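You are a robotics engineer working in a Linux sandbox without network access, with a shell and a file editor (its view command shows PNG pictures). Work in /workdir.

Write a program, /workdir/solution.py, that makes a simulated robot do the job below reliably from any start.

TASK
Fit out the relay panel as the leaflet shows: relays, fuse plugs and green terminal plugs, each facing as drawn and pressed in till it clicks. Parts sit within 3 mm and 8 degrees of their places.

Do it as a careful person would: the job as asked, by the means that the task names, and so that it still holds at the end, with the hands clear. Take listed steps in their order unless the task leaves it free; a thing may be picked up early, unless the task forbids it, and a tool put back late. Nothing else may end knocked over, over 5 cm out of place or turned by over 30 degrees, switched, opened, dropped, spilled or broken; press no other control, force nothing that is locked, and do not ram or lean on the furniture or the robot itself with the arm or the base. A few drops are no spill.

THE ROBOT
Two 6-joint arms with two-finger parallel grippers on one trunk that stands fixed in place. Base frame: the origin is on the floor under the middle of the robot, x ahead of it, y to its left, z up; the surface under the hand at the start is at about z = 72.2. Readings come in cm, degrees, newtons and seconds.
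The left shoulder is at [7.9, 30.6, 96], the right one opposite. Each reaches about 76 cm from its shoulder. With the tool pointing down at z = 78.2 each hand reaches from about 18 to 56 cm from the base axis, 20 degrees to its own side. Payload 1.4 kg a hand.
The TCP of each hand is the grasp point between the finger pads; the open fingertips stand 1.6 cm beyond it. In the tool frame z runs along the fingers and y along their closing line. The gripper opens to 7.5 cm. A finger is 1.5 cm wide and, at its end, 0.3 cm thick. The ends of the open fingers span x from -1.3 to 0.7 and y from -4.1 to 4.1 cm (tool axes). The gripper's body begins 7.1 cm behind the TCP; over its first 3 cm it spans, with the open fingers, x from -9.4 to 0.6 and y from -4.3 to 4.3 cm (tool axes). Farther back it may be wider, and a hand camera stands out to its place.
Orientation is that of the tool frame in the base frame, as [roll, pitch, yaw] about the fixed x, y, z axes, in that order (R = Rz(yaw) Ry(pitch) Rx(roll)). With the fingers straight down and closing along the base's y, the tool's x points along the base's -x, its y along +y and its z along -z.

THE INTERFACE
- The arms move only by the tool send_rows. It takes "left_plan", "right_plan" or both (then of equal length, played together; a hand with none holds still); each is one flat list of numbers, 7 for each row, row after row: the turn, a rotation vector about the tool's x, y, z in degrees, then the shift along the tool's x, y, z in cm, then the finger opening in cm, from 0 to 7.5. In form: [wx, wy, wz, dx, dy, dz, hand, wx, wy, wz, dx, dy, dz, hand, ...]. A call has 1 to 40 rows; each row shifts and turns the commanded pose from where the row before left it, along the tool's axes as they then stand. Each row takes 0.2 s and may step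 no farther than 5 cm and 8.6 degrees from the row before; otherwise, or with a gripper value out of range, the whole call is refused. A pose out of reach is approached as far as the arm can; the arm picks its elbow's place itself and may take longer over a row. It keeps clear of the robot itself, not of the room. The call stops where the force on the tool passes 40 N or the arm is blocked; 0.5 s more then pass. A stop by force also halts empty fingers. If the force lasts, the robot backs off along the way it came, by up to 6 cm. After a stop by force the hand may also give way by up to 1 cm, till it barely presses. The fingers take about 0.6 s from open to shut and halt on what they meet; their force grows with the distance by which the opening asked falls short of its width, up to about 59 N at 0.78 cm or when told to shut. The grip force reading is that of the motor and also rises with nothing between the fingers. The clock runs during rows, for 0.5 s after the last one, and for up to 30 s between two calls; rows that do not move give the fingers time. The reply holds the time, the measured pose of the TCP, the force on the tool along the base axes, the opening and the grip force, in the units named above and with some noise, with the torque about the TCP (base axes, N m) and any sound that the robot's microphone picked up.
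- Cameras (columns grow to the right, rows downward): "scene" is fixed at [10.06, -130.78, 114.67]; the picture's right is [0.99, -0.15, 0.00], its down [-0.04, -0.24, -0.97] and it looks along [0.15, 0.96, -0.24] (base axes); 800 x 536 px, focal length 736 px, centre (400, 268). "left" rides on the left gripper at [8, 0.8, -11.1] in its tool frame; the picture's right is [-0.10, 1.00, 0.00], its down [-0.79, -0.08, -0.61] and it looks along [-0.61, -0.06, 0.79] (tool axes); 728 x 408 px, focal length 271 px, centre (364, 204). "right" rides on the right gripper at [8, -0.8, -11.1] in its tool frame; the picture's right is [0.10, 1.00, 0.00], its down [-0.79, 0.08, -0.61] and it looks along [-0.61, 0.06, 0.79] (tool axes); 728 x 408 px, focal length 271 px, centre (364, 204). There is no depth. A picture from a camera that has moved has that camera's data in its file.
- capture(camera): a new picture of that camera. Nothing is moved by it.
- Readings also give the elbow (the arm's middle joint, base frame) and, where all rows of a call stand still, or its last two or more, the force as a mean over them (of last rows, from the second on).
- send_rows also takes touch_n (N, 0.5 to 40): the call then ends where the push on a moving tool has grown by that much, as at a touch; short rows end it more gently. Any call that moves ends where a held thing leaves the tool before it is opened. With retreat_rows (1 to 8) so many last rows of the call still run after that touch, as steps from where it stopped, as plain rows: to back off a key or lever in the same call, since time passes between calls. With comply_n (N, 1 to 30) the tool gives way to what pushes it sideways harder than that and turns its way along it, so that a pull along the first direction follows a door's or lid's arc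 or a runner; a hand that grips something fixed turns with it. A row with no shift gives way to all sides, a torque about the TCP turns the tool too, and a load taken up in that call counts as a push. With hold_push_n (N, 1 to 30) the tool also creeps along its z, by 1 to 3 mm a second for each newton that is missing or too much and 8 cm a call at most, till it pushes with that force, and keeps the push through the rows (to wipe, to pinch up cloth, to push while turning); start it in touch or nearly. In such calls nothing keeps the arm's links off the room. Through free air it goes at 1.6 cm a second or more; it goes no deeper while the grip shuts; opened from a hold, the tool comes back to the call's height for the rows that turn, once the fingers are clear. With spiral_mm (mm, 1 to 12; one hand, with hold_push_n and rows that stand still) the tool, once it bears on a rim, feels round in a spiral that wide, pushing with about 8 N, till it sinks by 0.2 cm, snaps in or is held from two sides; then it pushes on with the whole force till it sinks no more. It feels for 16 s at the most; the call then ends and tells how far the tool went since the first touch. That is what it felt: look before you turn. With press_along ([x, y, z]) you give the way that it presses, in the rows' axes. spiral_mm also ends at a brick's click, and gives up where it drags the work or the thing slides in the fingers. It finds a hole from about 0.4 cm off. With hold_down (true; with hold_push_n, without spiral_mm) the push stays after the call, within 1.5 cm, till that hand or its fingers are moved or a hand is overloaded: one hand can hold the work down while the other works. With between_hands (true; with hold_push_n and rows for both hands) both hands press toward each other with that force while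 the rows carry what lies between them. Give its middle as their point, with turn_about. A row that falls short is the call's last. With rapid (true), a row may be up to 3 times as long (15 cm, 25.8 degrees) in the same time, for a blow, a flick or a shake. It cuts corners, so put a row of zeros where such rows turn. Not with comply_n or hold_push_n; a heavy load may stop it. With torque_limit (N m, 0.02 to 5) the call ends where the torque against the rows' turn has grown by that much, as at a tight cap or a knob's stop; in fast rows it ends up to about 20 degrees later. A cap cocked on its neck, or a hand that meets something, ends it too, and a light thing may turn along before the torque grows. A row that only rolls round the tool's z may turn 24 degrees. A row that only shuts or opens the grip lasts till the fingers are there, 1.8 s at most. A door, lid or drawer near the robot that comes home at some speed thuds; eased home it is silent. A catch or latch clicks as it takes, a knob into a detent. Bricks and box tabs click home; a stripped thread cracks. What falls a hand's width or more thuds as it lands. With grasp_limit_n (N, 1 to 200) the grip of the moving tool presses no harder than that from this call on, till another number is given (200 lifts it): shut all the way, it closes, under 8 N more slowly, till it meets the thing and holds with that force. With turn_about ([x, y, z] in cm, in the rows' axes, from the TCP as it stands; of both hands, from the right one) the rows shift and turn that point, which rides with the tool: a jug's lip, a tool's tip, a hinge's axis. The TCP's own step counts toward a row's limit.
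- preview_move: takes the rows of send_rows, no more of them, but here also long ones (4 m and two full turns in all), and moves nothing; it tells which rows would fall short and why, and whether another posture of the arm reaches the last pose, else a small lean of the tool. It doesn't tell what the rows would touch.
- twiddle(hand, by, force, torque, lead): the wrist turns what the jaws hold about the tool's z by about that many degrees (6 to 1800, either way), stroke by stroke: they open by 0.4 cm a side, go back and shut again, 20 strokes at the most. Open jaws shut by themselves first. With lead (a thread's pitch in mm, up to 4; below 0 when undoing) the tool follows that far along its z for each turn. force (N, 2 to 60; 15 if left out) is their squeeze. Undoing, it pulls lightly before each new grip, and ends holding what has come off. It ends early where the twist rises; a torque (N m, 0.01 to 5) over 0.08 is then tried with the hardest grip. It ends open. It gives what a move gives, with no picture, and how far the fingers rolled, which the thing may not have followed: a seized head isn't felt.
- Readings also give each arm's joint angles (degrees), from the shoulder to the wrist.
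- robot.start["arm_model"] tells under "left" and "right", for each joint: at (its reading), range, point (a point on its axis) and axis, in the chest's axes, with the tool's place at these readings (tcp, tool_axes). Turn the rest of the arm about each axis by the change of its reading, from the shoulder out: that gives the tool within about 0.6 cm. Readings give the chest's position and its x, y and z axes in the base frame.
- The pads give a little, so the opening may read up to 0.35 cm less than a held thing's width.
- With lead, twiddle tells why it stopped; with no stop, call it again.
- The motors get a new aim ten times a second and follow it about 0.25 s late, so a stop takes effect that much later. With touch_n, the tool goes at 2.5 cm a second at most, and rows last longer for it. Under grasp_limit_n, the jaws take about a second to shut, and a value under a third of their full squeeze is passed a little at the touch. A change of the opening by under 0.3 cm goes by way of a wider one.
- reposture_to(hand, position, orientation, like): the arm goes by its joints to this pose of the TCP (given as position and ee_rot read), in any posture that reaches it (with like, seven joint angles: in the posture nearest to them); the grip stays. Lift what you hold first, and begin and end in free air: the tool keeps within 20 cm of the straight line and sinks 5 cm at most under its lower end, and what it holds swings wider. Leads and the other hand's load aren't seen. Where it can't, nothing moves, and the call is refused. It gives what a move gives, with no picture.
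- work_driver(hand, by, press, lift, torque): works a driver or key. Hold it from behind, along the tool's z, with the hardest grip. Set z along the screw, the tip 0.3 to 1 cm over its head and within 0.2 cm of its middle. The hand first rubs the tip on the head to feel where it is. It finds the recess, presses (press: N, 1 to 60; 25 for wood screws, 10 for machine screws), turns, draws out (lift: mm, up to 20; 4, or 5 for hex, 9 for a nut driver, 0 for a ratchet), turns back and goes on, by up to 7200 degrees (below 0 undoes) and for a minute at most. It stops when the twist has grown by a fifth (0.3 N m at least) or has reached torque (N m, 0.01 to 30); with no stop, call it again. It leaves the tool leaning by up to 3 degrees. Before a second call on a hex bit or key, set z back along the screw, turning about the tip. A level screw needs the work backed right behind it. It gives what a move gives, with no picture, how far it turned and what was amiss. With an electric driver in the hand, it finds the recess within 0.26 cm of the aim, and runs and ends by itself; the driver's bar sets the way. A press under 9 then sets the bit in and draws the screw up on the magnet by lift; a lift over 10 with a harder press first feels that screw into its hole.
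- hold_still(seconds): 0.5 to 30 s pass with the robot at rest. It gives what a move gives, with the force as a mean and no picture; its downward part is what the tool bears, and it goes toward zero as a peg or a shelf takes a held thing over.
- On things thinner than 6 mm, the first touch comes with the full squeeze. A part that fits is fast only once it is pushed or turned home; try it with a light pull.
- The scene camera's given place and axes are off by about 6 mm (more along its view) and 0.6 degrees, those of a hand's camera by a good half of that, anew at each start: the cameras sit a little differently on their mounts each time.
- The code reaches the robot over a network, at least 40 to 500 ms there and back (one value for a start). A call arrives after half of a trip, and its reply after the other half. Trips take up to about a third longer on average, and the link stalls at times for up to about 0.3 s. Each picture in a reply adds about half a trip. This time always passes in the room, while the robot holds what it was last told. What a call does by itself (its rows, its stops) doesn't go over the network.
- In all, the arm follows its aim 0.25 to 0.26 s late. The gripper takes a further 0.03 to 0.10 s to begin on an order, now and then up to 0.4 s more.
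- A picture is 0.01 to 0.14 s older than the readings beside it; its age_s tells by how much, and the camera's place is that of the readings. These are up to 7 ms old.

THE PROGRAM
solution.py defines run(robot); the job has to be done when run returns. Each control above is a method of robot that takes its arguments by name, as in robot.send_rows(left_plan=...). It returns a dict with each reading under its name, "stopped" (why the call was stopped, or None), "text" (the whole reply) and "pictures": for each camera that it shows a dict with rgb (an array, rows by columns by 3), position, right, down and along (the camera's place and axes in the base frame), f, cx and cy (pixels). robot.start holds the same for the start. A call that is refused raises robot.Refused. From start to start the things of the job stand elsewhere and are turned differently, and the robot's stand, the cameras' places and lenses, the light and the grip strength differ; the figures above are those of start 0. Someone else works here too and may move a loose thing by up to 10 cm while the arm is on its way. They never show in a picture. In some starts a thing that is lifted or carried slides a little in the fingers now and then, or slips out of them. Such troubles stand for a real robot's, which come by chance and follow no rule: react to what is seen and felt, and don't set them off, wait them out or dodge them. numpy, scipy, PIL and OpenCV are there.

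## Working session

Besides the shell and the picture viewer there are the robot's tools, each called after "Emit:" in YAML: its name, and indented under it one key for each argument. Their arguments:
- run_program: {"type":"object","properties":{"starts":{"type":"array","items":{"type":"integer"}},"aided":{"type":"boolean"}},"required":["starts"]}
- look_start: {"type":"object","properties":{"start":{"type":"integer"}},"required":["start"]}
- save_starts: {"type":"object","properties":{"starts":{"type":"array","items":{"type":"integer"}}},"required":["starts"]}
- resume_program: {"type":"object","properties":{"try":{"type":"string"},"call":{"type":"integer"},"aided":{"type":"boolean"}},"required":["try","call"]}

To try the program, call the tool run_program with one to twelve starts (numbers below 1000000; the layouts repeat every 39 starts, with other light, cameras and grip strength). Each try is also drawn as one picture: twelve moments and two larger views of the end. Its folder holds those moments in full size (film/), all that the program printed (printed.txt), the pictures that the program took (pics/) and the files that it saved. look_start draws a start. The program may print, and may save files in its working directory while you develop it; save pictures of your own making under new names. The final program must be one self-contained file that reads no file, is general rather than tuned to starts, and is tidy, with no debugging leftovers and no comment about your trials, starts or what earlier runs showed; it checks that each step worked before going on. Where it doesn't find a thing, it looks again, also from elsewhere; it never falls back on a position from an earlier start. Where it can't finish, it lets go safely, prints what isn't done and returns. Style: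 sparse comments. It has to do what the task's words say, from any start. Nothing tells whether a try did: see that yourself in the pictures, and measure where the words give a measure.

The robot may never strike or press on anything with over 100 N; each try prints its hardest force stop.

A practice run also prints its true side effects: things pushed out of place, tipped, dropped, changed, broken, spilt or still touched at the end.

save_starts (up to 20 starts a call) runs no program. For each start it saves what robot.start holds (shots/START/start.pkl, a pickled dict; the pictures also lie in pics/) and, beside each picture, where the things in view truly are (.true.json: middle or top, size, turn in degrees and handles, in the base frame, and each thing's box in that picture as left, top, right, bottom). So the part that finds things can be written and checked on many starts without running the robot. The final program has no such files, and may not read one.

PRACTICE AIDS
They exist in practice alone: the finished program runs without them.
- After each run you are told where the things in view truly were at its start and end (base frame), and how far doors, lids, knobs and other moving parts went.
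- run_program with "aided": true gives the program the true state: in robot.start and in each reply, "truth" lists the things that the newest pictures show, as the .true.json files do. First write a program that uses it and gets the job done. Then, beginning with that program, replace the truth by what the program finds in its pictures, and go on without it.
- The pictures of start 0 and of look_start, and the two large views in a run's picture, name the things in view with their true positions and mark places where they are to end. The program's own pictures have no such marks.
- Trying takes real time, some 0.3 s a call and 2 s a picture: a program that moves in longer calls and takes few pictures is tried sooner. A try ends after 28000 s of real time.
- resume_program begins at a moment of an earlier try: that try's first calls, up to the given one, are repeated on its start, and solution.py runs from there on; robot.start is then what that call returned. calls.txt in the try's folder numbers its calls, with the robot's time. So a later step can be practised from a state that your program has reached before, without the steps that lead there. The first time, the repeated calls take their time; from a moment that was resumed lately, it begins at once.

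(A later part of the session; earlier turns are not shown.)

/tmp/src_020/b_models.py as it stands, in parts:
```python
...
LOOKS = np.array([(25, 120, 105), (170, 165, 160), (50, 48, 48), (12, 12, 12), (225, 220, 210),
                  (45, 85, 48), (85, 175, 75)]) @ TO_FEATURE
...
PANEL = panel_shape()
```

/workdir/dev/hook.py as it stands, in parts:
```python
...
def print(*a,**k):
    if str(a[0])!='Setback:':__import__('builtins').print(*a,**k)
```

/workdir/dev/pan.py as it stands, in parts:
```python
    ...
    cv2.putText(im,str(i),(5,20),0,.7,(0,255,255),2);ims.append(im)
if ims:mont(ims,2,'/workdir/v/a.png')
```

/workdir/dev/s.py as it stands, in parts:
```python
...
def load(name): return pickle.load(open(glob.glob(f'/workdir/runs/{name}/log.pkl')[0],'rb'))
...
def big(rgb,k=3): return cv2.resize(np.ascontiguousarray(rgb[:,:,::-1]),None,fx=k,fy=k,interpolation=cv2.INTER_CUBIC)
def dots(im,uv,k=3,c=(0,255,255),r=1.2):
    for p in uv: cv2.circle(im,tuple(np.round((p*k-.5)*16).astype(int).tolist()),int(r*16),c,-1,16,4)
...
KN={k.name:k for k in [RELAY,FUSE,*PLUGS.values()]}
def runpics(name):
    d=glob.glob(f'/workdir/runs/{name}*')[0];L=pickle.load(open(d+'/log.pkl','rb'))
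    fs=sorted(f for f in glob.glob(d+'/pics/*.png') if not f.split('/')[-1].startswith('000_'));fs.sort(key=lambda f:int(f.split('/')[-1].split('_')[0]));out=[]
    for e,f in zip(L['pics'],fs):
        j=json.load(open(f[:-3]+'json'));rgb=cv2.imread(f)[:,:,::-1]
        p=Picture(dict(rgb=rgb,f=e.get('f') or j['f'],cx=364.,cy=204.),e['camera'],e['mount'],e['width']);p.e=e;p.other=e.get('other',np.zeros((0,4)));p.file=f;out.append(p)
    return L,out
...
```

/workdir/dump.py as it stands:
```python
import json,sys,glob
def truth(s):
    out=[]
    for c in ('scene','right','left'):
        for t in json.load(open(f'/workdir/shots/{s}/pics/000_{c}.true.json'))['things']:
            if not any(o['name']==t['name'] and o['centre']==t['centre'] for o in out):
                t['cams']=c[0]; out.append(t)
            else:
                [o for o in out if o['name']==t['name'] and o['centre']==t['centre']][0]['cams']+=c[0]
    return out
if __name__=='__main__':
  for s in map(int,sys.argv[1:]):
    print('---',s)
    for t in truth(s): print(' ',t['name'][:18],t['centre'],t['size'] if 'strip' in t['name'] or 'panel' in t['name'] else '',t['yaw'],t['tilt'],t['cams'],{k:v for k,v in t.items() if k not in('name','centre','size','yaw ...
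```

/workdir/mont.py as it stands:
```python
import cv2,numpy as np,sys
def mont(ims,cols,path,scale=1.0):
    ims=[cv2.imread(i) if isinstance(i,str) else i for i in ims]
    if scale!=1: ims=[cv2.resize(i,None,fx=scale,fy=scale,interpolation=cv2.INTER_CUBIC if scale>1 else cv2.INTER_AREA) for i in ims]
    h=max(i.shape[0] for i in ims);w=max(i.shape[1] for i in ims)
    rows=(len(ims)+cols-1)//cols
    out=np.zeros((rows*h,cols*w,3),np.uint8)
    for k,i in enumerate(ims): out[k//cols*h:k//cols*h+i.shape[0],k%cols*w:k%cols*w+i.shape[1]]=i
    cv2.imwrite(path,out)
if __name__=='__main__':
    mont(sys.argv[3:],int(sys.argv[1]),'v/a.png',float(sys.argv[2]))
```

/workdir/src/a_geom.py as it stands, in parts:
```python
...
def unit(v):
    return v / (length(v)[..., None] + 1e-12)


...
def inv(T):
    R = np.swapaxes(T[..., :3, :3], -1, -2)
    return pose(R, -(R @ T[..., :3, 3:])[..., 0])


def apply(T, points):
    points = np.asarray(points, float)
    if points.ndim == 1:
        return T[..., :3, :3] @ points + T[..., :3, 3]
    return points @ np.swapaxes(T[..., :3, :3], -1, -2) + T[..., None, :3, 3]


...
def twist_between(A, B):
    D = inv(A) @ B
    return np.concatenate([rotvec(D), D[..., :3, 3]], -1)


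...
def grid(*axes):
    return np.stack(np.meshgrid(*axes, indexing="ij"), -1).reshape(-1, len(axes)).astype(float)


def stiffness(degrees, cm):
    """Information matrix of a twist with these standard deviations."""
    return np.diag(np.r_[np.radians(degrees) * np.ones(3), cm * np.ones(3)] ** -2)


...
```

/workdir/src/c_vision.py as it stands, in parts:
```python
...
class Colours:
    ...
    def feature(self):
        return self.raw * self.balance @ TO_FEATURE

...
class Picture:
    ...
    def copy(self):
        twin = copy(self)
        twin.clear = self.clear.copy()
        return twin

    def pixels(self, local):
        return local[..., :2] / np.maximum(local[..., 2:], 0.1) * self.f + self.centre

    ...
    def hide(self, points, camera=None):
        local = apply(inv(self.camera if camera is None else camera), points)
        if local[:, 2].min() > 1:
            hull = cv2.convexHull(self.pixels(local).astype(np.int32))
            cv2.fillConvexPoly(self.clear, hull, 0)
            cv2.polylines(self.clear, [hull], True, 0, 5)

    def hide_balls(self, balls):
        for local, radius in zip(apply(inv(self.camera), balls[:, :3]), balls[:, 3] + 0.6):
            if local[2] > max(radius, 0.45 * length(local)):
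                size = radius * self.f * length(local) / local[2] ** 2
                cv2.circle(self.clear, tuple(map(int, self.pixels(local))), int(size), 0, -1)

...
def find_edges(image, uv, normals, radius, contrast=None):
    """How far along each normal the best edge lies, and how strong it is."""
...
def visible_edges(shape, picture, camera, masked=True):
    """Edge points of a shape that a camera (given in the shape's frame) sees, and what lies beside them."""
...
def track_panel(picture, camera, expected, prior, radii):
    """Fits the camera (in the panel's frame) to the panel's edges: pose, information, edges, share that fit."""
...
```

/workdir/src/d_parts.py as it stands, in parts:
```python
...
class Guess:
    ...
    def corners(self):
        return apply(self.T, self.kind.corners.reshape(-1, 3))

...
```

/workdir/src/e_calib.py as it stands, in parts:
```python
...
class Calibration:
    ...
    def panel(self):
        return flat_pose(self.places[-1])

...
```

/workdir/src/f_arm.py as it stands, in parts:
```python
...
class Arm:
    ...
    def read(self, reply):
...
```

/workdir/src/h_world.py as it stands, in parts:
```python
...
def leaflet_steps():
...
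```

```bash
cd /workdir && cat src/j_skills.py src/k_main.py
```

```text
# ---------------------------------------------------------------- handling the parts

PAD_GIVE = 0.1
# Where the foot is aimed in turn, from the middle of its socket, and how hard it is then pressed.
TOUCHES = [(0, 0, 19), (0, 0, 21), (0, 0, 23), (0, 0.22, 21), (0, -0.22, 21), (0.22, 0, 21), (-0.22, 0, 21), (0, 0, 26)]


class Held(Guess):
    """A part in the hand; its pose is given in the tool's frame."""

    def __init__(self, kind, T, colour):
        axis = np.abs(T[1, :3]).argmax()
        normal, middle = T[:3, axis] * np.sign(T[1, axis]), kind.bounds.mean(0)
        R = rot(unit(np.cross(normal, Y)) * np.arccos(min(normal[1], 1))) @ T[:3, :3]
        super().__init__(kind, pose(R, apply(T, middle) * (1, 0, 1) - R @ middle))
        self.colour, self.nearer = colour, 0.055 * kind.size[2]  # rounded edges make it look farther off than it is

    @property
    def sight(self):
        return unit((apply(self.T, -FOOT * Z) - nominal_mount(0)[:3, 3]) * (1, 0, 1))

    @property
    def foot(self):
        return apply(self.T, -FOOT * Z) - self.nearer * self.sight

    @property
    def width(self):
        return span(self.kind, inv(self.T)) - PAD_GIVE


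def has_sunk(arm, P):
    """Whether the foot of the held part is down in the socket where the part is to have this pose."""
    foot = apply(inv(P) @ arm.tool, arm.held.foot)
    return bool(foot[2] < -0.42 and length(foot[:2]) < 0.8)


class Fitter(Bench):
    def close_look(self, arm, place, earlier=()):
        """A picture of a place from nearby, and from another side than earlier ones."""
        def preference(q, sight):
            cost = 0.5 * length(q - arm.q) + 6 * np.abs(sight[:, 2] + 0.88)
            return cost + sum(2 * unit(sight[:, :2]) @ unit((place - p.camera[:3, 3])[:2]) for p in earlier)

        self.travel(arm, self.viewpoint(arm, place, 19, preference))
        return self.look(arm)

    def examine(self, part, kinds):
        """Finds out how a loose part lies; gives the ranked guesses."""
        arm = self.clear_for(self.arms[int(part.place[1] < 0)])
        pictures, options, part.guess = [], [], None
        for wanted in (0.85, 0.65, 0.5):
            pictures.append(self.close_look(arm, part.place, pictures))
            self.note_parts(pictures[-1])
            if part not in self.loose:
                raise Trouble("the part is no longer there")
            options += resting_guesses(pictures[-1], part.colour, kinds, part.place, self.on_strip(part.place))
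            guesses = options + (leaning_guesses(pictures, part.colour, kinds, part.place) if pictures[1:] else [])
            for picture in pictures:
                guesses = review(guesses, picture, part.colour)
            guesses = [guess for guess in guesses if length(guess.centre - guesses[0].centre) < 1.5]
            show(pictures[-1], 'examine', part.colour, guesses, guesses[0].centre)
            if guesses[0].snug > wanted and all(guess.cost > guesses[0].cost + 0.8 for guess in guesses[1:]):
                break
        if guesses[0].snug < 0.5:
            part.tries += 2
            raise Trouble("it does not look like the part")
        part.guess, part.place = guesses[0], guesses[0].centre
        self.note_neighbours(part, pictures[-1])
        return guesses

    def note_neighbours(self, part, picture):
        self.note_parts(picture, part)
        picture.hide(part.guess.corners)
        for other in self.loose:
            if other.guess is None and length(other.place - part.place) < 7:
                guesses = resting_guesses(picture, other.colour, KINDS[other.colour], other.place, self.on_strip(other.place))
                if snugness(guesses[0].kind, guesses[0].T, picture, other.colour) > 0.5:
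                    other.guess = guesses[0]

    def on_strip(self, place):
        return bool(self.strips) and Obstacles(self.strips).distances(np.r_[place[:2], TABLE + 0.7][None]).min() < -0.3

    def reach_round(self, arm, T, rise, spare):
        """Brings the open fingers round a part, from where they stand clear of it."""
        above, back = shifted(T, rise), 1.2 * unit(rise)
        arm.go(above)
        trim = arm.settle(above, PAD, back, (0.5, max(spare - 0.3, 0.15), 0.5))
        arm.go(shifted(T, trim), 0.6)
        arm.settle(T, PAD, back, (0.14, 0.25, 0.16), trim)
        say('reached', twist_between(T, arm.tool)[3:], trim)

    def pick(self, part, seats, shake):
        checkpoint(self, 'pick', part, seats)
        part.tries += 1
        guesses = self.examine(part, {seat.kind: None for seat in seats})
        cost, arm, G, opening = Planner(self, part.guess.kind, seats, part).pick(part.guess, shake)
        if arm is None:
            raise Trouble("no way to grasp it")
        say('pick', arm.name, cost, G[:3, 1], G[:3, 2], opening)
        self.clear_for(arm)
        T = part.guess.T @ G
        rise = apply(part.guess.T, grid(*part.guess.kind.bounds.T))[:, 2].max() + 0.5 - apply(T, FINGER_END)[:, 2].min()
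        arm.grip = opening
        self.travel(arm, shifted(T, Z * (rise + 0.9)))
        picture = self.look(arm)
        guess = review(guesses, picture, part.colour)[0]
        show(picture, 'review', part.colour, [guess], guess.centre - part.place)
        if not guess.same_as(part.guess) or guess.snug < 0.3:
            part.guess = None
            self.note_parts(picture)
            raise Trouble("it does not lie as it seemed to")
        flip = min(symmetries(guess.kind), key=lambda S: angle_between(guess.T @ S, part.guess.T))
        self.reach_round(arm, guess.T @ flip @ G, Z * rise, (opening - span(guess.kind, G)) / 2)
        in_hand = inv(arm.tool) @ guess.T
        arm.set_grip(0, 4)
        held = min((Held(seat.kind, in_hand, part.colour) for seat in seats),
                   key=lambda held: abs(held.width - arm.opening) + 0.01 * (held.kind is not guess.kind))
        say('shut', arm.opening, held.width, held.kind.name)
        if abs(held.width - arm.opening) > 0.22:
            arm.set_grip(opening, 3)
            arm.go(shifted(arm.tool, Z * (rise + 1)))
            raise Trouble("the grasp missed")
        arm.held = held
        self.loose.remove(part)
        self.bare.share[length((CHART - part.place)[..., :2]) < 3.5] = 1
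        arm.go(shifted(arm.tool, 3.5 * Z))
        self.see_held(arm, self.look(arm), fresh=True)

    def see_held(self, arm, picture, fresh=False):
        """Finds how the part sits in the fingers; it may have slid since the last picture."""
        held, view = arm.held, picture.copy()
        view.camera = arm.mount
        view.mask_hand(arm.mount, fingers=False)
        T = fit_in_hand(held, view, held.colour, fresh)
        show(picture, 'held', held.colour, [Guess(held.kind, arm.tool @ T)], round(snugness(held.kind, T, view, held.colour), 2), np.degrees(rotvec(T @ inv(held.T))), apply(T, held.kind.centre) - held.centre, arm.opening)
        held.T = T

    def hand_over(self, giver, planner):
        checkpoint(self, 'hand over', giver)
        taker, held = self.other(giver), giver.held
        kind, G = held.kind, inv(held.T)
        for _, wished in islice(planner.takeovers(giver, G), 5):
            P = planner.meeting(giver, G, wished)
            if P is not None:
                break
        else:
            raise Trouble("no room to change hands")
        say('meet', P[:3, 3], wished[:3, 1], wished[:3, 2])
        self.travel(giver, P @ G)
        self.see_held(giver, self.look(giver))
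        H = next((H for _, H in planner.takeovers(giver, inv(held.T)) if angle_between(H, wished) < 15), None)
        if H is None:
            raise Trouble("the part has slid")
        taker.grip = span(kind, H) + 1.6
        self.travel(taker, giver.tool @ held.T @ STAND_OFF @ H)
        shift, rise = np.zeros(3), kind.size[2] + 0.4 - apply(H, FINGER_END)[:, 2].min()
        try:
            for extra in (2.5, 0.4):
                taker.go(shifted(giver.tool @ held.T, shift) @ shifted(H, (rise + extra) * Z))
                shift, snug = self.see_offered(giver, shift, self.look(taker))
            if snug < 0.36:
                raise Trouble("the other hand does not see the part well")
            shift = self.see_taker(giver, shift)
            offered = shifted(giver.tool @ held.T, shift)
            self.reach_round(taker, offered @ H, rise * offered[:3, 2], 0.8)
            taken = Held(kind, inv(taker.tool) @ shifted(giver.tool @ held.T, shift), held.colour)
            taker.set_grip(0, 4)
            say('taken', taker.opening, taken.width)
            if abs(taken.width - taker.opening) > 0.3:
                raise Trouble("the other hand missed the part")
        except Trouble:
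            taker.set_grip(span(kind, H) + 1.6, 3)
            taker.go(shifted(taker.tool, 5 * P[:3, 2]))
            raise
        giver.held, taker.held = None, taken
        giver.set_grip(span(kind, G) + 1.4, 3)
        giver.go(giver.tool @ inv(G) @ withdrawn(G))
        self.park(giver)
        self.see_held(taker, self.look(taker), fresh=True)

    def see_offered(self, giver, shift, picture):
        """How far the part in one hand is, for the other hand's camera, from where its own arm has it."""
        held = giver.held
        guess = Guess(held.kind, shifted(giver.tool @ held.T, shift))
        guess = match_outlines(picture, held.colour, [guess], guess.centre, 1.0, facing=True)[0]
        for _ in range(2):
            view, tool = picture.copy(), guess.T @ inv(held.T)
            eye = apply(inv(tool), view.camera[:3, 3])
            for rim in finger_rims(giver.opening):
                if eye[1] / rim[4, 1] > 1:
                    view.hide(apply(tool, np.vstack([rim, rim[-1] * (1, 0, 1) + rim[4] * Y])))
            guess.T = refine_part(guess, [view], held.colour, stiffness(1, 0.3), (8, 5, 3, 2.5, 2, 1.5))
        show(picture, 'offered', held.colour, [guess], guess.centre - apply(giver.tool, held.centre))
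        return guess.centre - apply(giver.tool, held.centre), snugness(held.kind, guess.T, view, held.colour)

    def see_taker(self, giver, shift):
        """Corrects that shift along the taking hand's line of sight, by where the giving hand sees its finger."""
        taker, picture = self.other(giver), self.look(giver)
        tool, centre = shifted(taker.tool, -shift), apply(giver.tool, giver.held.centre)
        sight = unit(centre - apply(tool, taker.mount[:3, 3]))
        steps = grid(np.linspace(-1.5, 1.5, 61), np.linspace(-0.4, 0.4, 17))
        scores = finger_agreement(picture, tool, taker.opening, steps @ (sight, unit(np.cross(sight, centre - picture.camera[:3, 3]))))
        best = (scores - 0.05 * length(steps)).argmax()
        say('taker seen', steps[best], scores[best])
        return shift - sight * steps[best, 0] * (scores[best] > 0.4)

    def put_down(self, arm, P):
        say('put down', P[:3, 3])
        held = arm.held
        self.travel(arm, shifted(P @ inv(held.T), 2 * Z))
        self.see_held(arm, self.look(arm))
        arm.go(shifted(P @ inv(held.T), 0.8 * Z))
        arm.go(shifted(P @ inv(held.T), -0.25 * Z), 0.3)
        self.loose.insert(0, Loose(held.colour, apply(P, held.kind.centre), 4, Guess(held.kind, P)))
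        self.let_go(arm, 2)

    def let_go(self, arm, wider):
        arm.held = None
        arm.send([arm.q])
        arm.set_grip(arm.opening + wider, 3)
        arm.go(shifted(arm.tool, 3.5 * Z))

    def sight_seat(self, arm, goal, touching=False):
        """The pose that a part is to have, as this arm has it."""
        picture = self.look(arm, not touching, touching)
        if picture.panel is None:
            picture = self.look(arm, True, touching)
        if picture.panel is None:
            raise Trouble("the panel is not seen")
        P = picture.panel @ goal
        if arm.held:
            self.see_held(arm, picture)
            note(picture, goal=goal, over=inv(P) @ arm.tool @ arm.held.T, nearer=arm.held.nearer)
            say('sight', twist_between(P, arm.tool @ arm.held.T) * ([57.3] * 3 + [1] * 3), twist_between(self.calibration.panel @ goal, P)[3:])
        return P

    def touch_down(self, arm, goal, P, spot):
        """Sets the foot down lightly till it is seen to land close enough; tells whether it did."""
        held, trim = arm.held, np.zeros(3)
        for k in range(8):
            R = (P @ inv(held.T))[:3, :3]
            arm.touch(pose(R, apply(P, spot) - R @ held.foot + trim), held.foot)
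            if arm.clicked:
                return True
            seen = self.sight_seat(arm, goal, touching=True)
            miss = apply(arm.tool, held.foot) - apply(seen, spot)
            say('touch', miss, arm.heard)
            if has_sunk(arm, seen) or length(miss[:2]) < 0.11 + 0.02 * k and miss[2] < 0.12 + 0.12 * k:
                return True
            trim = np.clip(trim - beyond_scatter(miss * (1, 1, 0)) - Z * max(miss[2], 0), (-1.5, -1.5, -0.5), 1.5)
        return False

    def press_home(self, arm, seat, goal):
        """Presses the held part into its socket; the seat is filled once the foot is in."""
        held, P = arm.held, self.sight_seat(arm, goal)
        for x, y, force in TOUCHES:
            if length(twist_between(P, arm.tool @ held.T)[3:5]) > 2 or angle_between(P, arm.tool @ held.T) > 12:
                raise Trouble("the part is not over its seat")
            if self.touch_down(arm, goal, P, (x, y, 0)):
                with suppress(Trouble):
                    arm.press(held.foot, force)
                if arm.clicked or not arm.held:
                    return
                P = self.sight_seat(arm, goal, touching=True)
                seat.filled = has_sunk(arm, P)
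                if seat.filled:
                    return
                # The foot stands on the rim, so its seeming height tells how far from the camera it truly is.
                height = apply(inv(P) @ arm.tool, held.foot)[2]
                held.nearer = np.clip(held.nearer + height / min(arm.tool[2, :3] @ held.sight, -0.3), -0.3, 0.8)
                say('depth', held.nearer)
            arm.go(shifted(arm.tool, 2 * Z))
            P = self.sight_seat(arm, goal)
            seat.filled = has_sunk(arm, P)
            if seat.filled:
                return
        raise Trouble("it does not go in")

    def tamp(self, arm, seat, goal, force):
        """Presses with shut fingers on a part that stands in its socket."""
        R, ends = arm.tool[:3, :3], FINGER_END[:2]
        tip = ends.mean(0) if abs(R[2, 0]) < 0.05 else ends[(ends @ R[2]).argmin()]
        over = goal @ pose(p=(seat.kind.size[2] + 0.2) * Z)
        arm.go(pose(R, apply(self.calibration.panel @ over, 1.5 * Z) - R @ tip))
        arm.set_grip(0.3, 3)
        T = pose(R, self.sight_seat(arm, over)[:3, 3] - R @ tip)
        arm.touch(shifted(T, arm.settle(shifted(T, 0.8 * Z), tip, Z, (0.2, 0.15, 0.3))), tip)
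        arm.press(tip, force)
        arm.go(shifted(arm.tool, 3 * Z))

    def plug_in(self, arm, seat, goal):
        self.travel(arm, self.calibration.panel @ shifted(goal, 5.6 * Z) @ inv(arm.held.T))
        try:
            if length(twist_between(self.sight_seat(arm, goal), arm.tool @ arm.held.T) * (10, 10, 10, 1, 1, 0)) > 2.5:
                return
        except Trouble:
            return self.find_panel(arm)
        self.travel(arm, self.calibration.panel @ shifted(goal, (FOOT + 1.6) * Z) @ inv(arm.held.T))
        checkpoint(self, 'plug in ' + seat.name, arm, seat, goal)
        arm.heard = ""
        try:
            self.press_home(arm, seat, goal)
        finally:
            seat.clicked, seat.filled = arm.clicked, seat.filled or arm.clicked
            if seat.filled:
                self.let_go(arm, 1.1)
        for force in (18, 22, 26, 26):
            if seat.filled and not seat.clicked:
                say('tamp')
                with suppress(Trouble):
                    self.tamp(arm, seat, goal, force)
                seat.clicked = arm.clicked
        say('SEATED', seat.name if seat.clicked else seat.name + '?')
# ---------------------------------------------------------------- the job

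class Job(Fitter):
    @property
    def holder(self):
        return next((arm for arm in self.arms if arm.held), None)

    def carry_on(self, arm, seats, give_up=False):
        """Takes the held part one stage further."""
        held = self.clear_for(arm).held
        planner = Planner(self, held.kind, [seat for seat in seats if seat.colour == held.colour])
        G = inv(held.T)
        finish, seat, goal = planner.finish(arm, G)
        takeover = planner.takeover_cost(arm, G)
        put_down, P = planner.put_down(arm, G, arm.tool @ held.T, 2 if give_up else 0.8)
        say('next', np.round([finish, takeover, put_down], 1))
        if P is not None and (give_up or put_down + 1 < min(finish, takeover)):
            self.put_down(arm, P)
        elif finish < min(takeover + 1, NEVER):
            self.plug_in(arm, seat, goal)
        elif takeover < NEVER:
            self.hand_over(arm, planner)
        else:
            raise Trouble("no way on with this grasp")

    def candidates(self, seats):
        parts = [part for part in self.loose if part.tries < 4 and any(seat.colour == part.colour for seat in seats)]
        return sorted(parts, key=lambda part: part.tries + 1.5 * (part.votes < 3) + 0.5 * (part.place[0] > 62))

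    def recover(self):
        """Notes where a part has fallen, and draws the hands back from what they are near."""
        for arm in self.arms:
            if arm.lost:
                place = np.r_[apply(arm.tool, arm.lost.centre)[:2], TABLE + 1.2]
                self.loose.insert(0, Loose(arm.lost.colour, place, 3))
                arm.lost = None
            if clearance(arm, arm.tool, arm.grip, self.obstacles(), arm.held) < 0.5:
                with suppress(Trouble, self.robot.Refused):
                    arm.go(shifted(arm.tool, 3 * Z + 1.5 * X * (arm.tool[0, 3] < 27 and arm.tool[2, 3] > TABLE + 6)))

    def attempt(self, action, *arguments):
        try:
            action(*arguments)
            return True
        except Exception as trouble:
            print("Setback:", trouble)
            say('TROUBLE', trouble, where(trouble))
            self.recover()
            return False

    def fit_one(self, seats):
        """Fills one of these seats; tells whether that worked."""
        setbacks = in_hand = surveys = 0
        for _ in range(30):
            parts = self.candidates(seats)
            if self.holder:
                worked = self.attempt(self.carry_on, self.holder, seats, in_hand > 2)
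                in_hand += not worked
            elif parts:
                own = [seat for seat in seats if seat.colour == parts[0].colour]
                worked, in_hand = self.attempt(self.pick, parts[0], own, np.clip(2 * setbacks - 2, 0, 6)), 0
            elif surveys < 4:
                worked, surveys = self.attempt(self.survey), surveys + 1
            else:
                break
            if any(seat.filled for seat in seats):
                return True
            setbacks += not worked
        for _ in range(3):
            if self.holder:
                self.attempt(self.carry_on, self.holder, [], True)
        return False

    def report(self):
        missing = [f"{seat.name} ({seat.colour} {seat.kind.name})" for seat in self.seats if not seat.clicked]
        print("Not fitted: " + ", ".join(missing) if missing else "All parts have clicked in.")


def run(robot):
    job = Job(robot)
    for arm in job.arms:
        arm.repose(arm.model.joints(arm.rest))
    for step in job.steps:
        all(job.fit_one([seat for seat in step if not seat.filled]) for _ in step)
    for arm in job.arms * 2:
        job.attempt(job.park, arm)
    job.report()
```

```bash
cd /workdir && for s in 118 53 100 58 74 77; do echo == $s; grep -h "not seen" runs/027_start$s/say.txt | cut -c1-70 | head -12; done
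```

```text
== 118
[59 c180 53] TROUBLE the panel is not seen carry_on plug_in:2136 press
[63 c188 56] TROUBLE the panel is not seen carry_on plug_in:2136 press
[66 c194 59] TROUBLE the panel is not seen carry_on plug_in:2136 press
[75 c227 68] TROUBLE the panel is not seen carry_on plug_in:2136 press
[78 c233 71] TROUBLE the panel is not seen carry_on plug_in:2136 press
[85 c263 78] TROUBLE the panel is not seen carry_on plug_in:2136 press
[88 c269 81] TROUBLE the panel is not seen carry_on plug_in:2136 press
[91 c275 83] TROUBLE the panel is not seen carry_on plug_in:2136 press
[98 c301 90] TROUBLE the panel is not seen carry_on plug_in:2136 press
[101 c307 92] TROUBLE the panel is not seen carry_on plug_in:2136 pres
[104 c313 95] TROUBLE the panel is not seen carry_on plug_in:2136 pres
[111 c343 102] TROUBLE the panel is not seen carry_on plug_in:2136 pre
== 53
[184 c441 191] TROUBLE the panel is not seen carry_on plug_in:2136 pre
[203 c508 200] TROUBLE the panel is not seen carry_on plug_in:2136 pre
[206 c513 201] TROUBLE the panel is not seen carry_on plug_in:2136 pre
[209 c518 203] TROUBLE the panel is not seen carry_on plug_in:2136 pre
[227 c568 210] TROUBLE the panel is not seen carry_on plug_in:2136 pre
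[230 c573 212] TROUBLE the panel is not seen carry_on plug_in:2136 pre
[233 c578 214] TROUBLE the panel is not seen carry_on plug_in:2136 pre
[249 c634 221] TROUBLE the panel is not seen carry_on plug_in:2136 pre
[252 c639 222] TROUBLE the panel is not seen carry_on plug_in:2136 pre
[255 c644 224] TROUBLE the panel is not seen carry_on plug_in:2136 pre
[331 c911 285] TROUBLE the panel is not seen carry_on plug_in:2136 pre
[335 c919 286] TROUBLE the panel is not seen carry_on plug_in:2136 pre
== 100
[46 c129 33] TROUBLE the panel is not seen carry_on plug_in:2136 press
== 58
[51 c140 39] TROUBLE the panel is not seen carry_on plug_in:2136 press
== 74
[60 c184 41] TROUBLE the panel is not seen carry_on plug_in:2136 press
[65 c196 45] TROUBLE the panel is not seen carry_on plug_in:2136 press
[142 c403 104] TROUBLE the panel is not seen carry_on plug_in:2136 pre
[177 c515 121] TROUBLE the panel is not seen carry_on plug_in:2136 pre
== 77
[154 c490 111] TROUBLE the panel is not seen carry_on plug_in:2136 pre
[158 c498 113] TROUBLE the panel is not seen carry_on plug_in:2136 pre
```

```bash
cd /workdir && export OPENBLAS_NUM_THREADS=1 && cat > /tmp/a.py <<'E'
exec(open('/workdir/dev/s.py').read())
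for run,idx in (('027_start118',range(53,67)),('027_start53',range(179,186)),('027_start100',range(42,48)),('027_start58',range(47,52)),('027_start74',range(56,66)),('027_start77',range(150,159))):
    L=load(run)
    print(run,[(i,e.get('count'),round(float(e.get('share',0)),2)) for i,e in enumerate(L['pics']) if i in idx])
E
python3 /tmp/a.py; cat src/c_vision.py | sed -n 1,278p
```

```text
027_start118 [(53, 385, 0.7), (54, 0, 0.0), (55, 0, 0.0), (56, 0, 0.0), (57, 264, 0.64), (58, 299, 0.6), (59, 308, 0.56), (60, 233, 0.71), (61, 289, 0.61), (62, 311, 0.55), (63, 313, 0.54), (64, 246, 0.74), (65, 301, 0.58), (66, 300, 0.55)]
027_start53 [(179, 170, 0.66), (180, 168, 0.67), (181, 419, 0.91), (182, 145, 0.7), (183, 153, 0.65), (184, 153, 0.66), (185, 145, 0.7)]
027_start100 [(42, 278, 0.8), (43, 270, 0.8), (44, 322, 0.78), (45, 212, 0.66), (46, 212, 0.66), (47, 329, 0.76)]
027_start58 [(47, 289, 0.88), (48, 167, 0.94), (49, 283, 0.72), (50, 255, 0.58), (51, 257, 0.57)]
027_start74 [(56, 351, 0.75), (57, 213, 0.81), (58, 314, 0.68), (59, 299, 0.57), (60, 300, 0.58), (61, 182, 0.81), (62, 312, 0.66), (63, 298, 0.62), (64, 292, 0.59), (65, 291, 0.59)]
027_start77 [(150, 0, 0.0), (151, 187, 0.85), (152, 104, 0.83), (153, 86, 0.0), (154, 87, 0.0), (155, 203, 0.85), (156, 108, 0.73), (157, 77, 0.0), (158, 73, 0.0)]
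# ---------------------------------------------------------------- pictures

# Middle hue, half its spread, and least saturation.
HUES = {"mat": (171, 25, 0.22), "orange": (27, 12, 0.45), "blue": (219, 20, 0.35), "purple": (272, 26, 0.28),
        "red": (2, 12, 0.48), "yellow": (58, 18, 0.33), "green": (118, 26, 0.24), "pink": (345, 28, 0.12)}
# The rim of a finger as its own camera sees it: x, distance outward of the pad, z.
FINGER_RIM = np.array([
    [-5.197, 0.259, -3.605], [-3.992, 0.165, -2.346], [-1.884, 0.027, 0.036], [-0.52, 0.019, 1.561],
    [0.518, 0.024, 1.58], [0.602, 0.233, 1.583], [0.647, 0.293, 1.284], [0.622, 0.503, 0.184],
    [0.655, 0.737, -1.234], [0.654, 1.232, -2.41], [0.648, 2.109, -4.473], [0.73, 2.247, -5.075]])


def nominal_mount(side):
    R = turn(Z, 5.595 * side) @ turn(Y, -37.74) @ turn(Z, 90)
    return pose(R, (8.04, 0.785 * side, -11.13))


def finger_rims(width):
    return [(FINGER_RIM + Y * width / 2) * (1, sign, 1) for sign in (1, -1)]


def ramp(x):
    return np.clip(x + 0.5, 0, 1)


def sample(image, uv, outside=0):
    u, v = np.moveaxis(np.floor(uv).astype(int), -1, 0)
    inside = (u >= 0) & (v >= 0) & (u < image.shape[1]) & (v < image.shape[0])
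    values = image[v * inside, u * inside]
    return np.where(inside[..., None] if image.ndim == 3 else inside, values, outside)


class Colours:
    """The colours of a picture, balanced on the grey body of the gripper."""

    def __init__(self, raw):
        grey = raw[345:400, 280:450].mean((0, 1)) + 3
        self.raw, self.balance, self.classes = raw, (grey.mean() / grey).astype(np.float32), {}

    @lru_cache(4)
    def feature(self):
        return self.raw * self.balance @ TO_FEATURE

    @lru_cache(3)
    def hsv(self):
        return cv2.split(cv2.cvtColor(cv2.GaussianBlur(self.raw * self.balance, (0, 0), 0.6), cv2.COLOR_RGB2HSV))

    @lru_cache(18)
    def share(self, colour):
        """How far each pixel has this colour, from 0 to 1."""
        if colour not in self.classes:
            self.classes[colour] = (255 * self.classify(colour)).astype(np.uint8)
        return self.classes[colour] / np.float32(255)

    def classify(self, colour):
        hue, saturation, value = self.hsv()

        def tone(middle, spread, least):
            off = 180 - np.abs(np.abs(hue - middle) - 180)
            return ramp((spread - off) / 10) * ramp((saturation - least) / 0.12) * ramp((saturation * value - 10) / 8)

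        def around(share):
            return cv2.dilate(cv2.erode(share, np.ones((7, 7))), np.ones((71, 71)))

        if colour == "dark":
            return ramp((85 - value) / 40) * ramp((0.4 - saturation) / 0.2)
        if colour == "light":
            return ramp((value - 85) / 40) * ramp((0.25 - saturation) / 0.1) * (1 - self.share("pink"))
        if colour == "busy":
            light = cv2.GaussianBlur(self.feature()[..., 0], (0, 0), 0.7)
            return ramp(cv2.morphologyEx(light, cv2.MORPH_GRADIENT, np.ones((3, 3))) / (4 + 0.04 * light) - 1.2)
        if colour == "tinted":  # the sides of a blue relay mirror a pink strip
            pale = tone(262, 36, 0.22) * ramp((0.64 - saturation) / 0.1)
            return pale * around(self.share("pink")) * around(tone(*HUES["blue"]))
        share = tone(*HUES[colour])
        if colour == "pink":
            share = share * (1 - cv2.dilate(self.share("red"), np.ones((5, 5))))
        if colour in ("blue", "purple"):
            share = np.clip(share + self.share("tinted") * (1 if colour == "blue" else -1), 0, 1)
        return share


class Picture:
    def __init__(self, data, camera, mount, width):
        self.f, self.centre = data["f"], np.array([data["cx"], data["cy"]])
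        self.camera, self.width = camera, width
        self.raw = np.asarray(data["rgb"], np.uint8)
        colours = Colours(self.raw)
        self.feature, self.share = colours.feature, colours.share
        self.mask_hand(mount)

    def mask_hand(self, mount, fingers=True):
        self.clear = np.ones(self.raw.shape[:2], np.uint8)
        for rim in finger_rims(self.width) if fingers else ():
            finger = np.vstack([rim, rim[-1] * (1, 1, 1.2), rim[0] - (1.6, 0, 1.8)])
            cv2.fillPoly(self.clear, [self.project(finger, mount).astype(np.int32)], 0)
        self.clear = cv2.erode(self.clear, np.ones((7, 7)))
        rack = grid((-7.4, 0.8), (-self.width / 2 - 2.5, self.width / 2 + 2.5), (-5.4,))
        self.hide(np.vstack([rack, grid((-7.4, -1.5), (-5.6, 5.6), (-7, -13))]), mount)

    def copy(self):
        twin = copy(self)
        twin.clear = self.clear.copy()
        return twin

    def pixels(self, local):
        return local[..., :2] / np.maximum(local[..., 2:], 0.1) * self.f + self.centre

    def project(self, points, camera=None):
        return self.pixels(apply(inv(self.camera if camera is None else camera), points))

    def rays(self, uv, camera=None):
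        camera = self.camera if camera is None else camera
        return (uv - self.centre) / self.f @ camera[:3, :2].T + camera[:3, 2]

    def on_level(self, uv, z):
        rays = self.rays(uv)
        return self.camera[:3, 3] + rays * (z - self.camera[2, 3]) / np.minimum(rays[..., 2:], -1e-3)

    def hide(self, points, camera=None):
        local = apply(inv(self.camera if camera is None else camera), points)
        if local[:, 2].min() > 1:
            hull = cv2.convexHull(self.pixels(local).astype(np.int32))
            cv2.fillConvexPoly(self.clear, hull, 0)
            cv2.polylines(self.clear, [hull], True, 0, 5)

    def hide_balls(self, balls):
        for local, radius in zip(apply(inv(self.camera), balls[:, :3]), balls[:, 3] + 0.6):
            if local[2] > max(radius, 0.45 * length(local)):
                size = radius * self.f * length(local) / local[2] ** 2
                cv2.circle(self.clear, tuple(map(int, self.pixels(local))), int(size), 0, -1)

    def sees(self, points):
        return sample(self.clear, self.project(points)) > 0

    def slopes(self, local, normals):
        """Pixels that points move along their normals for each cm in the camera's axes."""
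        return np.c_[normals, -(normals * local[:, :2]).sum(1) / local[:, 2]] * self.f / local[:, 2:]


def normals_of(tangents):
    return unit(np.c_[tangents[:, 1], -tangents[:, 0]])


def find_edges(image, uv, normals, radius, contrast=None):
    """How far along each normal the best edge lies, and how strong it is."""
    steps = np.arange(-radius - 1.5, radius + 1.6, 0.5)
    line = (uv[:, None] + normals[:, None] * steps[:, None] - 0.5).astype(np.float32)
    aside = normals_of(normals).astype(np.float32)[:, None]
    values = sum(cv2.remap(image, line + aside * k, None, cv2.INTER_CUBIC, borderMode=cv2.BORDER_REPLICATE)
                 for k in (-1, 0, 1)).reshape(len(uv), len(steps), -1) / 3
    rise = values[:, 4:] + values[:, 3:-1] - values[:, 1:-3] - values[:, :-4]
    rise = length(rise) if contrast is None else (rise * contrast[:, None]).sum(-1)
    middle = rise[:, 1:-1]
    peaks = middle * ((middle >= rise[:, :-2]) & (middle >= rise[:, 2:]))
    best, rows = (peaks * np.exp(-0.5 * (steps[3:-3] / radius) ** 2)).argmax(1), np.arange(len(uv))
    a, b, c = rise[rows, best], rise[rows, best + 1], rise[rows, best + 2]
    offset = steps[best + 3] + 0.25 * (a - c) / np.minimum(a - 2 * b + c, -1e-6)
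    return offset.clip(-radius, radius), np.clip((peaks[rows, best] - 8) / 40, 0, 1)


def camera_terms(picture, local, normals, offset, weight):
    """Normal equations for the camera twist that brings points onto the edges found."""
    slopes = picture.slopes(local, normals)
    J = -np.c_[np.cross(local, slopes), slopes]
    return J.T @ (J * weight[:, None]), J.T @ (weight * offset)


def fit_mount(pictures, side):
    """Where the camera sits on the tool, from the outline of the fingers."""
    nominal, prior = nominal_mount(side), stiffness(0.2, np.array([0.2, 0.2, 0.5]))
    values = [picture.raw.max(2).astype(np.float32) for picture in pictures]
    knots = np.arange(len(FINGER_RIM))
    places = np.arange(0.1, knots[-1], 0.2)

    def refined(mount):
        for radius in (12, 12, 8, 5, 3, 2, 2):
            H, g, support = prior.copy(), -prior @ twist_between(nominal, mount), 0
            for (picture, value), (k, sign) in product(zip(pictures, values), enumerate((1, -1))):
                rim = apply(inv(mount), finger_rims(picture.width)[k])
                local, further = [np.array([np.interp(places + d, knots, c) for c in rim.T]).T for d in (0, 0.01)]
                uv = picture.pixels(local)
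                normals = sign * normals_of(picture.pixels(further) - uv)
                offset, strength = find_edges(value, uv, normals, radius, np.ones((len(uv), 1)))
                weight = strength / (1 + (3 * offset / radius) ** 2) / len(pictures)
                terms = camera_terms(picture, local, normals, offset, weight)
                H, g, support = H + terms[0], g + terms[1], support + weight.sum()
            mount = nudged(mount, np.linalg.solve(H, g))
        return support, mount

    starts = nominal @ pose(p=grid((-0.4, 0, 0.4), (-0.4, 0, 0.4), (-0.8, 0, 0.8)))
    return max(map(refined, starts), key=lambda result: result[0])[1]


def visible_edges(shape, picture, camera, masked=True):
    """Edge points of a shape that a camera (given in the shape's frame) sees, and what lies beside them."""
    points, directions, eye = shape.points, shape.directions, camera[:3, 3]
    uv = picture.project(points, camera)
    keep = (np.abs(uv - picture.centre) < picture.centre - 4).all(1) & ((points - eye) @ camera[:3, 2] > 2)
    if masked:
        keep &= sample(picture.clear, uv) > 0
    keep[keep] = shape.cast(eye, points[keep] - eye)[1] > 0.999
    uv = uv[keep]
    normals = normals_of(picture.project(points[keep] + 0.01 * directions[keep], camera) - uv)
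    beside = uv + normals * np.array([-1.8, -0.15, 0.15, 1.8])[:, None, None]
    boxes, _, faces = shape.cast(eye, picture.rays(beside.reshape(-1, 2), camera))
    return shape.as_seen(keep, eye), normals, shape.materials[boxes].reshape(4, -1), faces.reshape(4, -1)


def track_panel(picture, camera, expected, prior, radii):
    """Fits the camera (in the panel's frame) to the panel's edges: pose, information, edges, share that fit."""
    for radius in radii:
        points, normals, beside, _ = visible_edges(PANEL, picture, camera)
        keep = (beside[0] == beside[1]) & (beside[1] != beside[2]) & (beside[2] == beside[3])
        if keep.sum() < 40:
            return camera, np.zeros((6, 6)), 0, 0.0
        local, normals = apply(inv(camera), points[keep]), normals[keep]
        contrast = unit(LOOKS[beside[2, keep]] - LOOKS[beside[1, keep]])
        offset, strength = find_edges(picture.feature(), picture.pixels(local), normals, radius, contrast)
        H, g = camera_terms(picture, local, normals, offset, strength / (1 + (3 * offset / radius) ** 2))
        camera = nudged(camera, np.linalg.solve(H + prior, g - prior @ twist_between(expected, camera)))
    return camera, H, len(offset), np.mean((strength > 0.1) & (np.abs(offset) < 0.7))


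def likeness(picture, swatches, placings):
    """How well the colours of a thing, given as (colour, points, weight), agree at each placing."""
    total = 0
    for colour, points, weight in swatches:
        uv = picture.pixels(apply(inv(picture.camera) @ placings, points))
        total += weight * ((2 * sample(picture.share(colour), uv) - 1) * sample(picture.clear, uv)).mean(-1)
    return total


def flat_pose(x_y_yaw, z=TABLE):
    x, y, yaw = np.moveaxis(np.asarray(x_y_yaw, float), -1, 0)
    return pose(turn(Z, yaw), np.stack([x, y, np.full_like(x, z)], -1))


def climb(score, placing, spread, rounds=7):
    random = np.random.default_rng(0)
    for k in range(rounds):
        twists = random.normal(size=(300, 6)) * spread * 0.75 ** k
        values = score(nudged(placing, twists))
        placing = nudged(placing, twists[np.argsort(-values)[:8]].mean(0))
    return placing, values.max()


SOCKET_X = np.arange(-9, 9.1, 4.5)
PANEL_SWATCHES = [
    ("dark", grid(np.add.outer(SOCKET_X, (-0.7, 0.7)).ravel(), (2.8, 4, 5.2), (4,)), 2),
    ("green", grid(np.arange(-1.5, 10, 1.8), (-6, -4.2, -3), (2.5,)), 2),
    ("light", grid((-11.7, -9.2, -7.3, -5.4), (-7.6, -5, -2), (1.6,)), 1),
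    ("mat", np.vstack([grid((-14, 14), (-6, 0, 6), (0,)), grid((-10, -5, 0, 5, 10), (-10, 11), (0,))]), 1)]


def search_panel(picture, fitted):
    """Looks for the panel all over the table; gives what track_panel gives."""
    def tracked(camera, radii):
        view = picture.copy()
        for corners in fitted:
            view.hide(corners, camera)
        return track_panel(view, camera, camera, stiffness(2, 1.5), radii)

    def merit(result):
        placing = picture.camera @ inv(result[0])
        return result[3] + 0.03 * likeness(picture, PANEL_SWATCHES, placing) - 5 * (1 - placing[2, 2])

    placings = flat_pose(grid(np.arange(22, 76, 2), np.arange(-28, 29, 2), np.arange(0, 360, 12)))
    values = likeness(picture, PANEL_SWATCHES, placings)
    results = []
    for _ in range(2):
        start = placings[values.argmax()]
        values[(length(placings[:, :3, 3] - start[:3, 3]) < 4) & (placings[:, :3, 0] @ start[:3, 0] > 0.9)] = -99
        placing, _ = climb(lambda T: likeness(picture, PANEL_SWATCHES, T), start, (0.01, 0.01, 0.08, 1, 1, 0.8))
        results.append(tracked(inv(placing) @ picture.camera, (12, 12, 9, 9, 6, 6, 4, 4, 3, 3, 2, 2)))
    camera = max(results, key=merit)[0]  # the row of sockets also matches one socket off
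    results += [tracked(shifted(camera, step * X), (9, 6, 6, 4, 4, 3, 3, 2, 2)) for step in (-4.3, 4.3)]
    return max(results, key=merit)
```

```bash
cd /workdir && export OPENBLAS_NUM_THREADS=1 && cat dev/hook.py | head -60; cat > dev/edg.py <<'E'
exec(open('/workdir/dev/s.py').read())
ims=[]
for spec in sys.argv[1:]:
    run,i=spec.split(':');i=int(i)
    L,P=runpics(run);p=P[i]
    j=max(k for k in range(i+1) if P[k].e['panel'] is not None and P[k].e['h']==p.e['h'])
    cam=inv(P[j].e['panel'])@p.camera
    v=p.copy();v.hide_balls(p.other)
    print(p.e.keys())
    h=p.e.get('held')
    print(h)
    break
E
python3 dev/edg.py 027_start118:59
```

```text
import pickle as _pk, time as _tm, os as _os
np.set_printoptions(precision=2,suppress=True,linewidth=190)
LOG=[];CALLS=[];_snap=Bench.snap;_T0=_tm.process_time();_N=[0]
def _s(self,arm):
    p=_snap(self,arm);p.e=dict(h=arm.name,f=p.f,q=p.q,slack=p.slack,panel=None,camera=p.camera,mount=arm.mount,width=p.width,other=p.other,filled=[s.name for s in self.seats if s.filled],held=[(a.name,a.held.kind.name,a.held.T.copy(),a.tool,a.held.colour) for a in self.arms if a.held]);LOG.append(p.e)
    return p
def note(p,**k):p.e.update(k)
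Bench.snap=_s
def say(*a): print(f'[{len(LOG)-1} c{_N[0]} {_tm.process_time()-_T0:.0f}]',*a,file=open('say.txt','a') if _os.path.basename(_os.getcwd())!='tmp' else None)
class Tap:
    def __init__(s,r):s._r=r;s.start=r.start;s.Refused=r.Refused
    def __getattr__(s,n):
        def f(**k):
            _N[0]+=1;r=getattr(s._r,n)(**k)
            CALLS.append(dict(n=_N[0],call=n,pic=len(LOG),args={a:v for a,v in k.items() if not a.endswith('plan')},hands=[a[:-5] for a in k if a.endswith('plan')],aim={a.name:a.aim.copy() for a in s.bench.arms},r={a:v for a,v in r.items() if a!='pictures'}));return r
        return f
_init=Bench.__init__
def _i(self,robot):
    t=Tap(robot);_init(self,t);t.bench=self;globals()['BENCH']=self
Bench.__init__=_i
def _ids():return {**{k.name:k for k in [RELAY,FUSE,*PLUGS.values()]},**{n:c for n,c in globals().items() if isinstance(c,type) and c.__module__==__name__}}
def _enc(o,memo,ids):
    if id(o) in ids:return ('@id',ids[id(o)])
    if isinstance(o,Tap):return ('@robot',)
    if isinstance(o,Picture):return None
    if type(o).__module__==__name__:
        if id(o) in memo:return ('@ref',id(o))
        memo.add(id(o));return ('@obj',type(o).__name__,id(o),{k:_enc(v,memo,ids) for k,v in vars(o).items()})
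    if isinstance(o,(list,tuple)):return type(o)(_enc(v,memo,ids) for v in o)
    if isinstance(o,dict):return {k:_enc(v,memo,ids) for k,v in o.items() if k!='pictures'}
    return o
def _dec(o,memo,tap):
    if isinstance(o,tuple) and o and isinstance(o[0],str) and o[0][:1]=='@':
        if o[0]=='@id':return _ids()[o[1]]
        if o[0]=='@robot':return tap
        if o[0]=='@ref':return memo[o[1]]
        x=memo[o[2]]=object.__new__(_ids()[o[1]]);vars(x).update(_dec(o[3],memo,tap));return x
    if isinstance(o,(list,tuple)):return type(o)(_dec(v,memo,tap) for v in o)
    if isinstance(o,dict):return {k:_dec(v,memo,tap) for k,v in o.items()}
    return o
def checkpoint(b,tag,*more):
    say('ck',tag);_pk.dump(_enc((b,*more),set(),{id(v):k for k,v in _ids().items()}),open(f'ck{_N[0]}.pkl','wb'))
def restore(robot,path):
    t=Tap(robot);x=_dec(_pk.load(open(path,'rb')),{},t);t.bench=globals()['BENCH']=x[0];return x
def save(b,**k):
    _pk.dump(dict(pics=LOG,calls=CALLS,
      views=b.calibration.views,places=b.calibration.places,mounts=[a.mount for a in b.arms],errors=[a.model.errors for a in b.arms],sheet=b.sheet,strips=b.strips,**k),open('log.pkl','wb'))
def show(p,tag,colour,g,*more):
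    note(p,fit=(g[0].kind.name,g[0].T),tag=tag,colour=colour)
    say(tag,colour,[(x.kind.name[:5],rest_of(x.T),round(float(x.cost),1)) for x in g[:2]] if len(g)>1 else '','snug %.2f'%snugness(g[0].kind,g[0].T,p,colour) if tag!='held' else '',*more)
_run=run
def run(robot):
    try:_run(robot)
    finally:save(BENCH);say('end; MB',__import__('resource').getrusage(0).ru_maxrss//1024)
def where(e):return ' '.join(f.name+(':%d'%f.lineno if not isinstance(e,Trouble) or f.name in('hand_over','pick','plug_in','reach_round') else '') for f in __import__('traceback').extract_tb(e.__traceback__)[1:])
def print(*a,**k):
    if str(a[0])!='Setback:':__import__('builtins').print(*a,**k)
dict_keys(['h', 'f', 'q', 'slack', 'panel', 'camera', 'mount', 'width', 'other', 'filled', 'held', 'count', 'share', 'found'])
[('right', 'relay', array([[ 0.011, -0.65 , -0.76 ,  1.47 ],
       [-1.   , -0.002, -0.013,  0.044],
       [ 0.007,  0.76 , -0.65 ,  2.237],
       [ 0.   ,  0.   ,  0.   ,  1.   ]]), array([[-0.669,  0.035,  0.742, 63.757],
       [ 0.005,  0.999, -0.044, -4.263],
       [-0.743, -0.026, -0.669, 80.122],
       [ 0.   ,  0.   ,  0.   ,  1.   ]]), 'purple')]
```

```bash
cd /workdir && export OPENBLAS_NUM_THREADS=1 && cat >> dev/s.py <<'E'
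SEATS={s.name:s for s in sum(leaflet_steps(),[])}
def masked(p,panel):
    v=p.copy();v.hide_balls(p.other)
    for n,k,T,tool,c in p.e['held']:v.hide(apply(tool@T,grid(*KN[k].bounds.T)))
    for n in p.e['filled']:s=SEATS[n];v.hide(apply(panel@s.T,s.kind.corners[0]*1.1))
    return v
def edgeplot(v,cam,k=1.0,box=None):
    points, normals, beside, _ = visible_edges(PANEL, v, cam)
    keep = (beside[0] == beside[1]) & (beside[1] != beside[2]) & (beside[2] == beside[3])
    local, normals = apply(inv(cam), points[keep]), normals[keep]
    contrast = unit(LOOKS[beside[2, keep]] - LOOKS[beside[1, keep]])
    off, st = find_edges(v.feature(), v.pixels(local), normals, 2, contrast);uv=v.pixels(local)
    im=big((v.raw*(0.7+0.3*v.clear[...,None])).astype(np.uint8),k);g=(st>.1)&(abs(off)<.7)
    dots(im,uv[g],k,(0,255,0),.9);dots(im,uv[~g&(st>.1)],k,(0,255,255),.9);dots(im,uv[st<=.1],k,(0,0,255),.9)
    return im
E
cat > dev/edg.py <<'E'
exec(open('/workdir/dev/s.py').read())
ims=[]
for spec in sys.argv[1:]:
    run,i=spec.split(':');i=int(i)
    L,P=runpics(run);p=P[i]
    j=max(k for k in range(i+1) if P[k].e['panel'] is not None and P[k].e['h']==p.e['h'])
    exp=inv(P[j].e['panel'])@p.camera
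    v=masked(p,P[j].e['panel'])
    cam,H,n,sh=track_panel(v,exp,exp,stiffness(1,.3),(7,5,3,2,2))
    print(spec,n,round(sh,2),twist_between(exp,cam)*([57.3]*3+[1]*3))
    im=edgeplot(v,cam,2)[0:520,330:1130];ims.append(im)
mont(ims,2,'/workdir/v/a.png')
E
python3 dev/edg.py 027_start118:59 027_start53:184 027_start100:46 027_start58:51 027_start74:60 027_start77:154
```

```text
027_start118:59 311 0.56 [-0.002  0.185  0.119  0.083  0.053  0.006]
027_start53:184 152 0.66 [-0.153 -0.12  -0.17  -0.133 -0.049 -0.029]
027_start100:46 214 0.67 [-0.178 -0.235  0.138  0.034 -0.033  0.061]
027_start58:51 264 0.55 [-0.218 -0.161  0.054  0.035 -0.066 -0.005]
027_start74:60 306 0.54 [-0.066 -0.758 -0.074 -0.039  0.067  0.033]
027_start77:154 83 0.86 [-0.136  0.167 -0.249  0.188 -0.012 -0.18 ]
```

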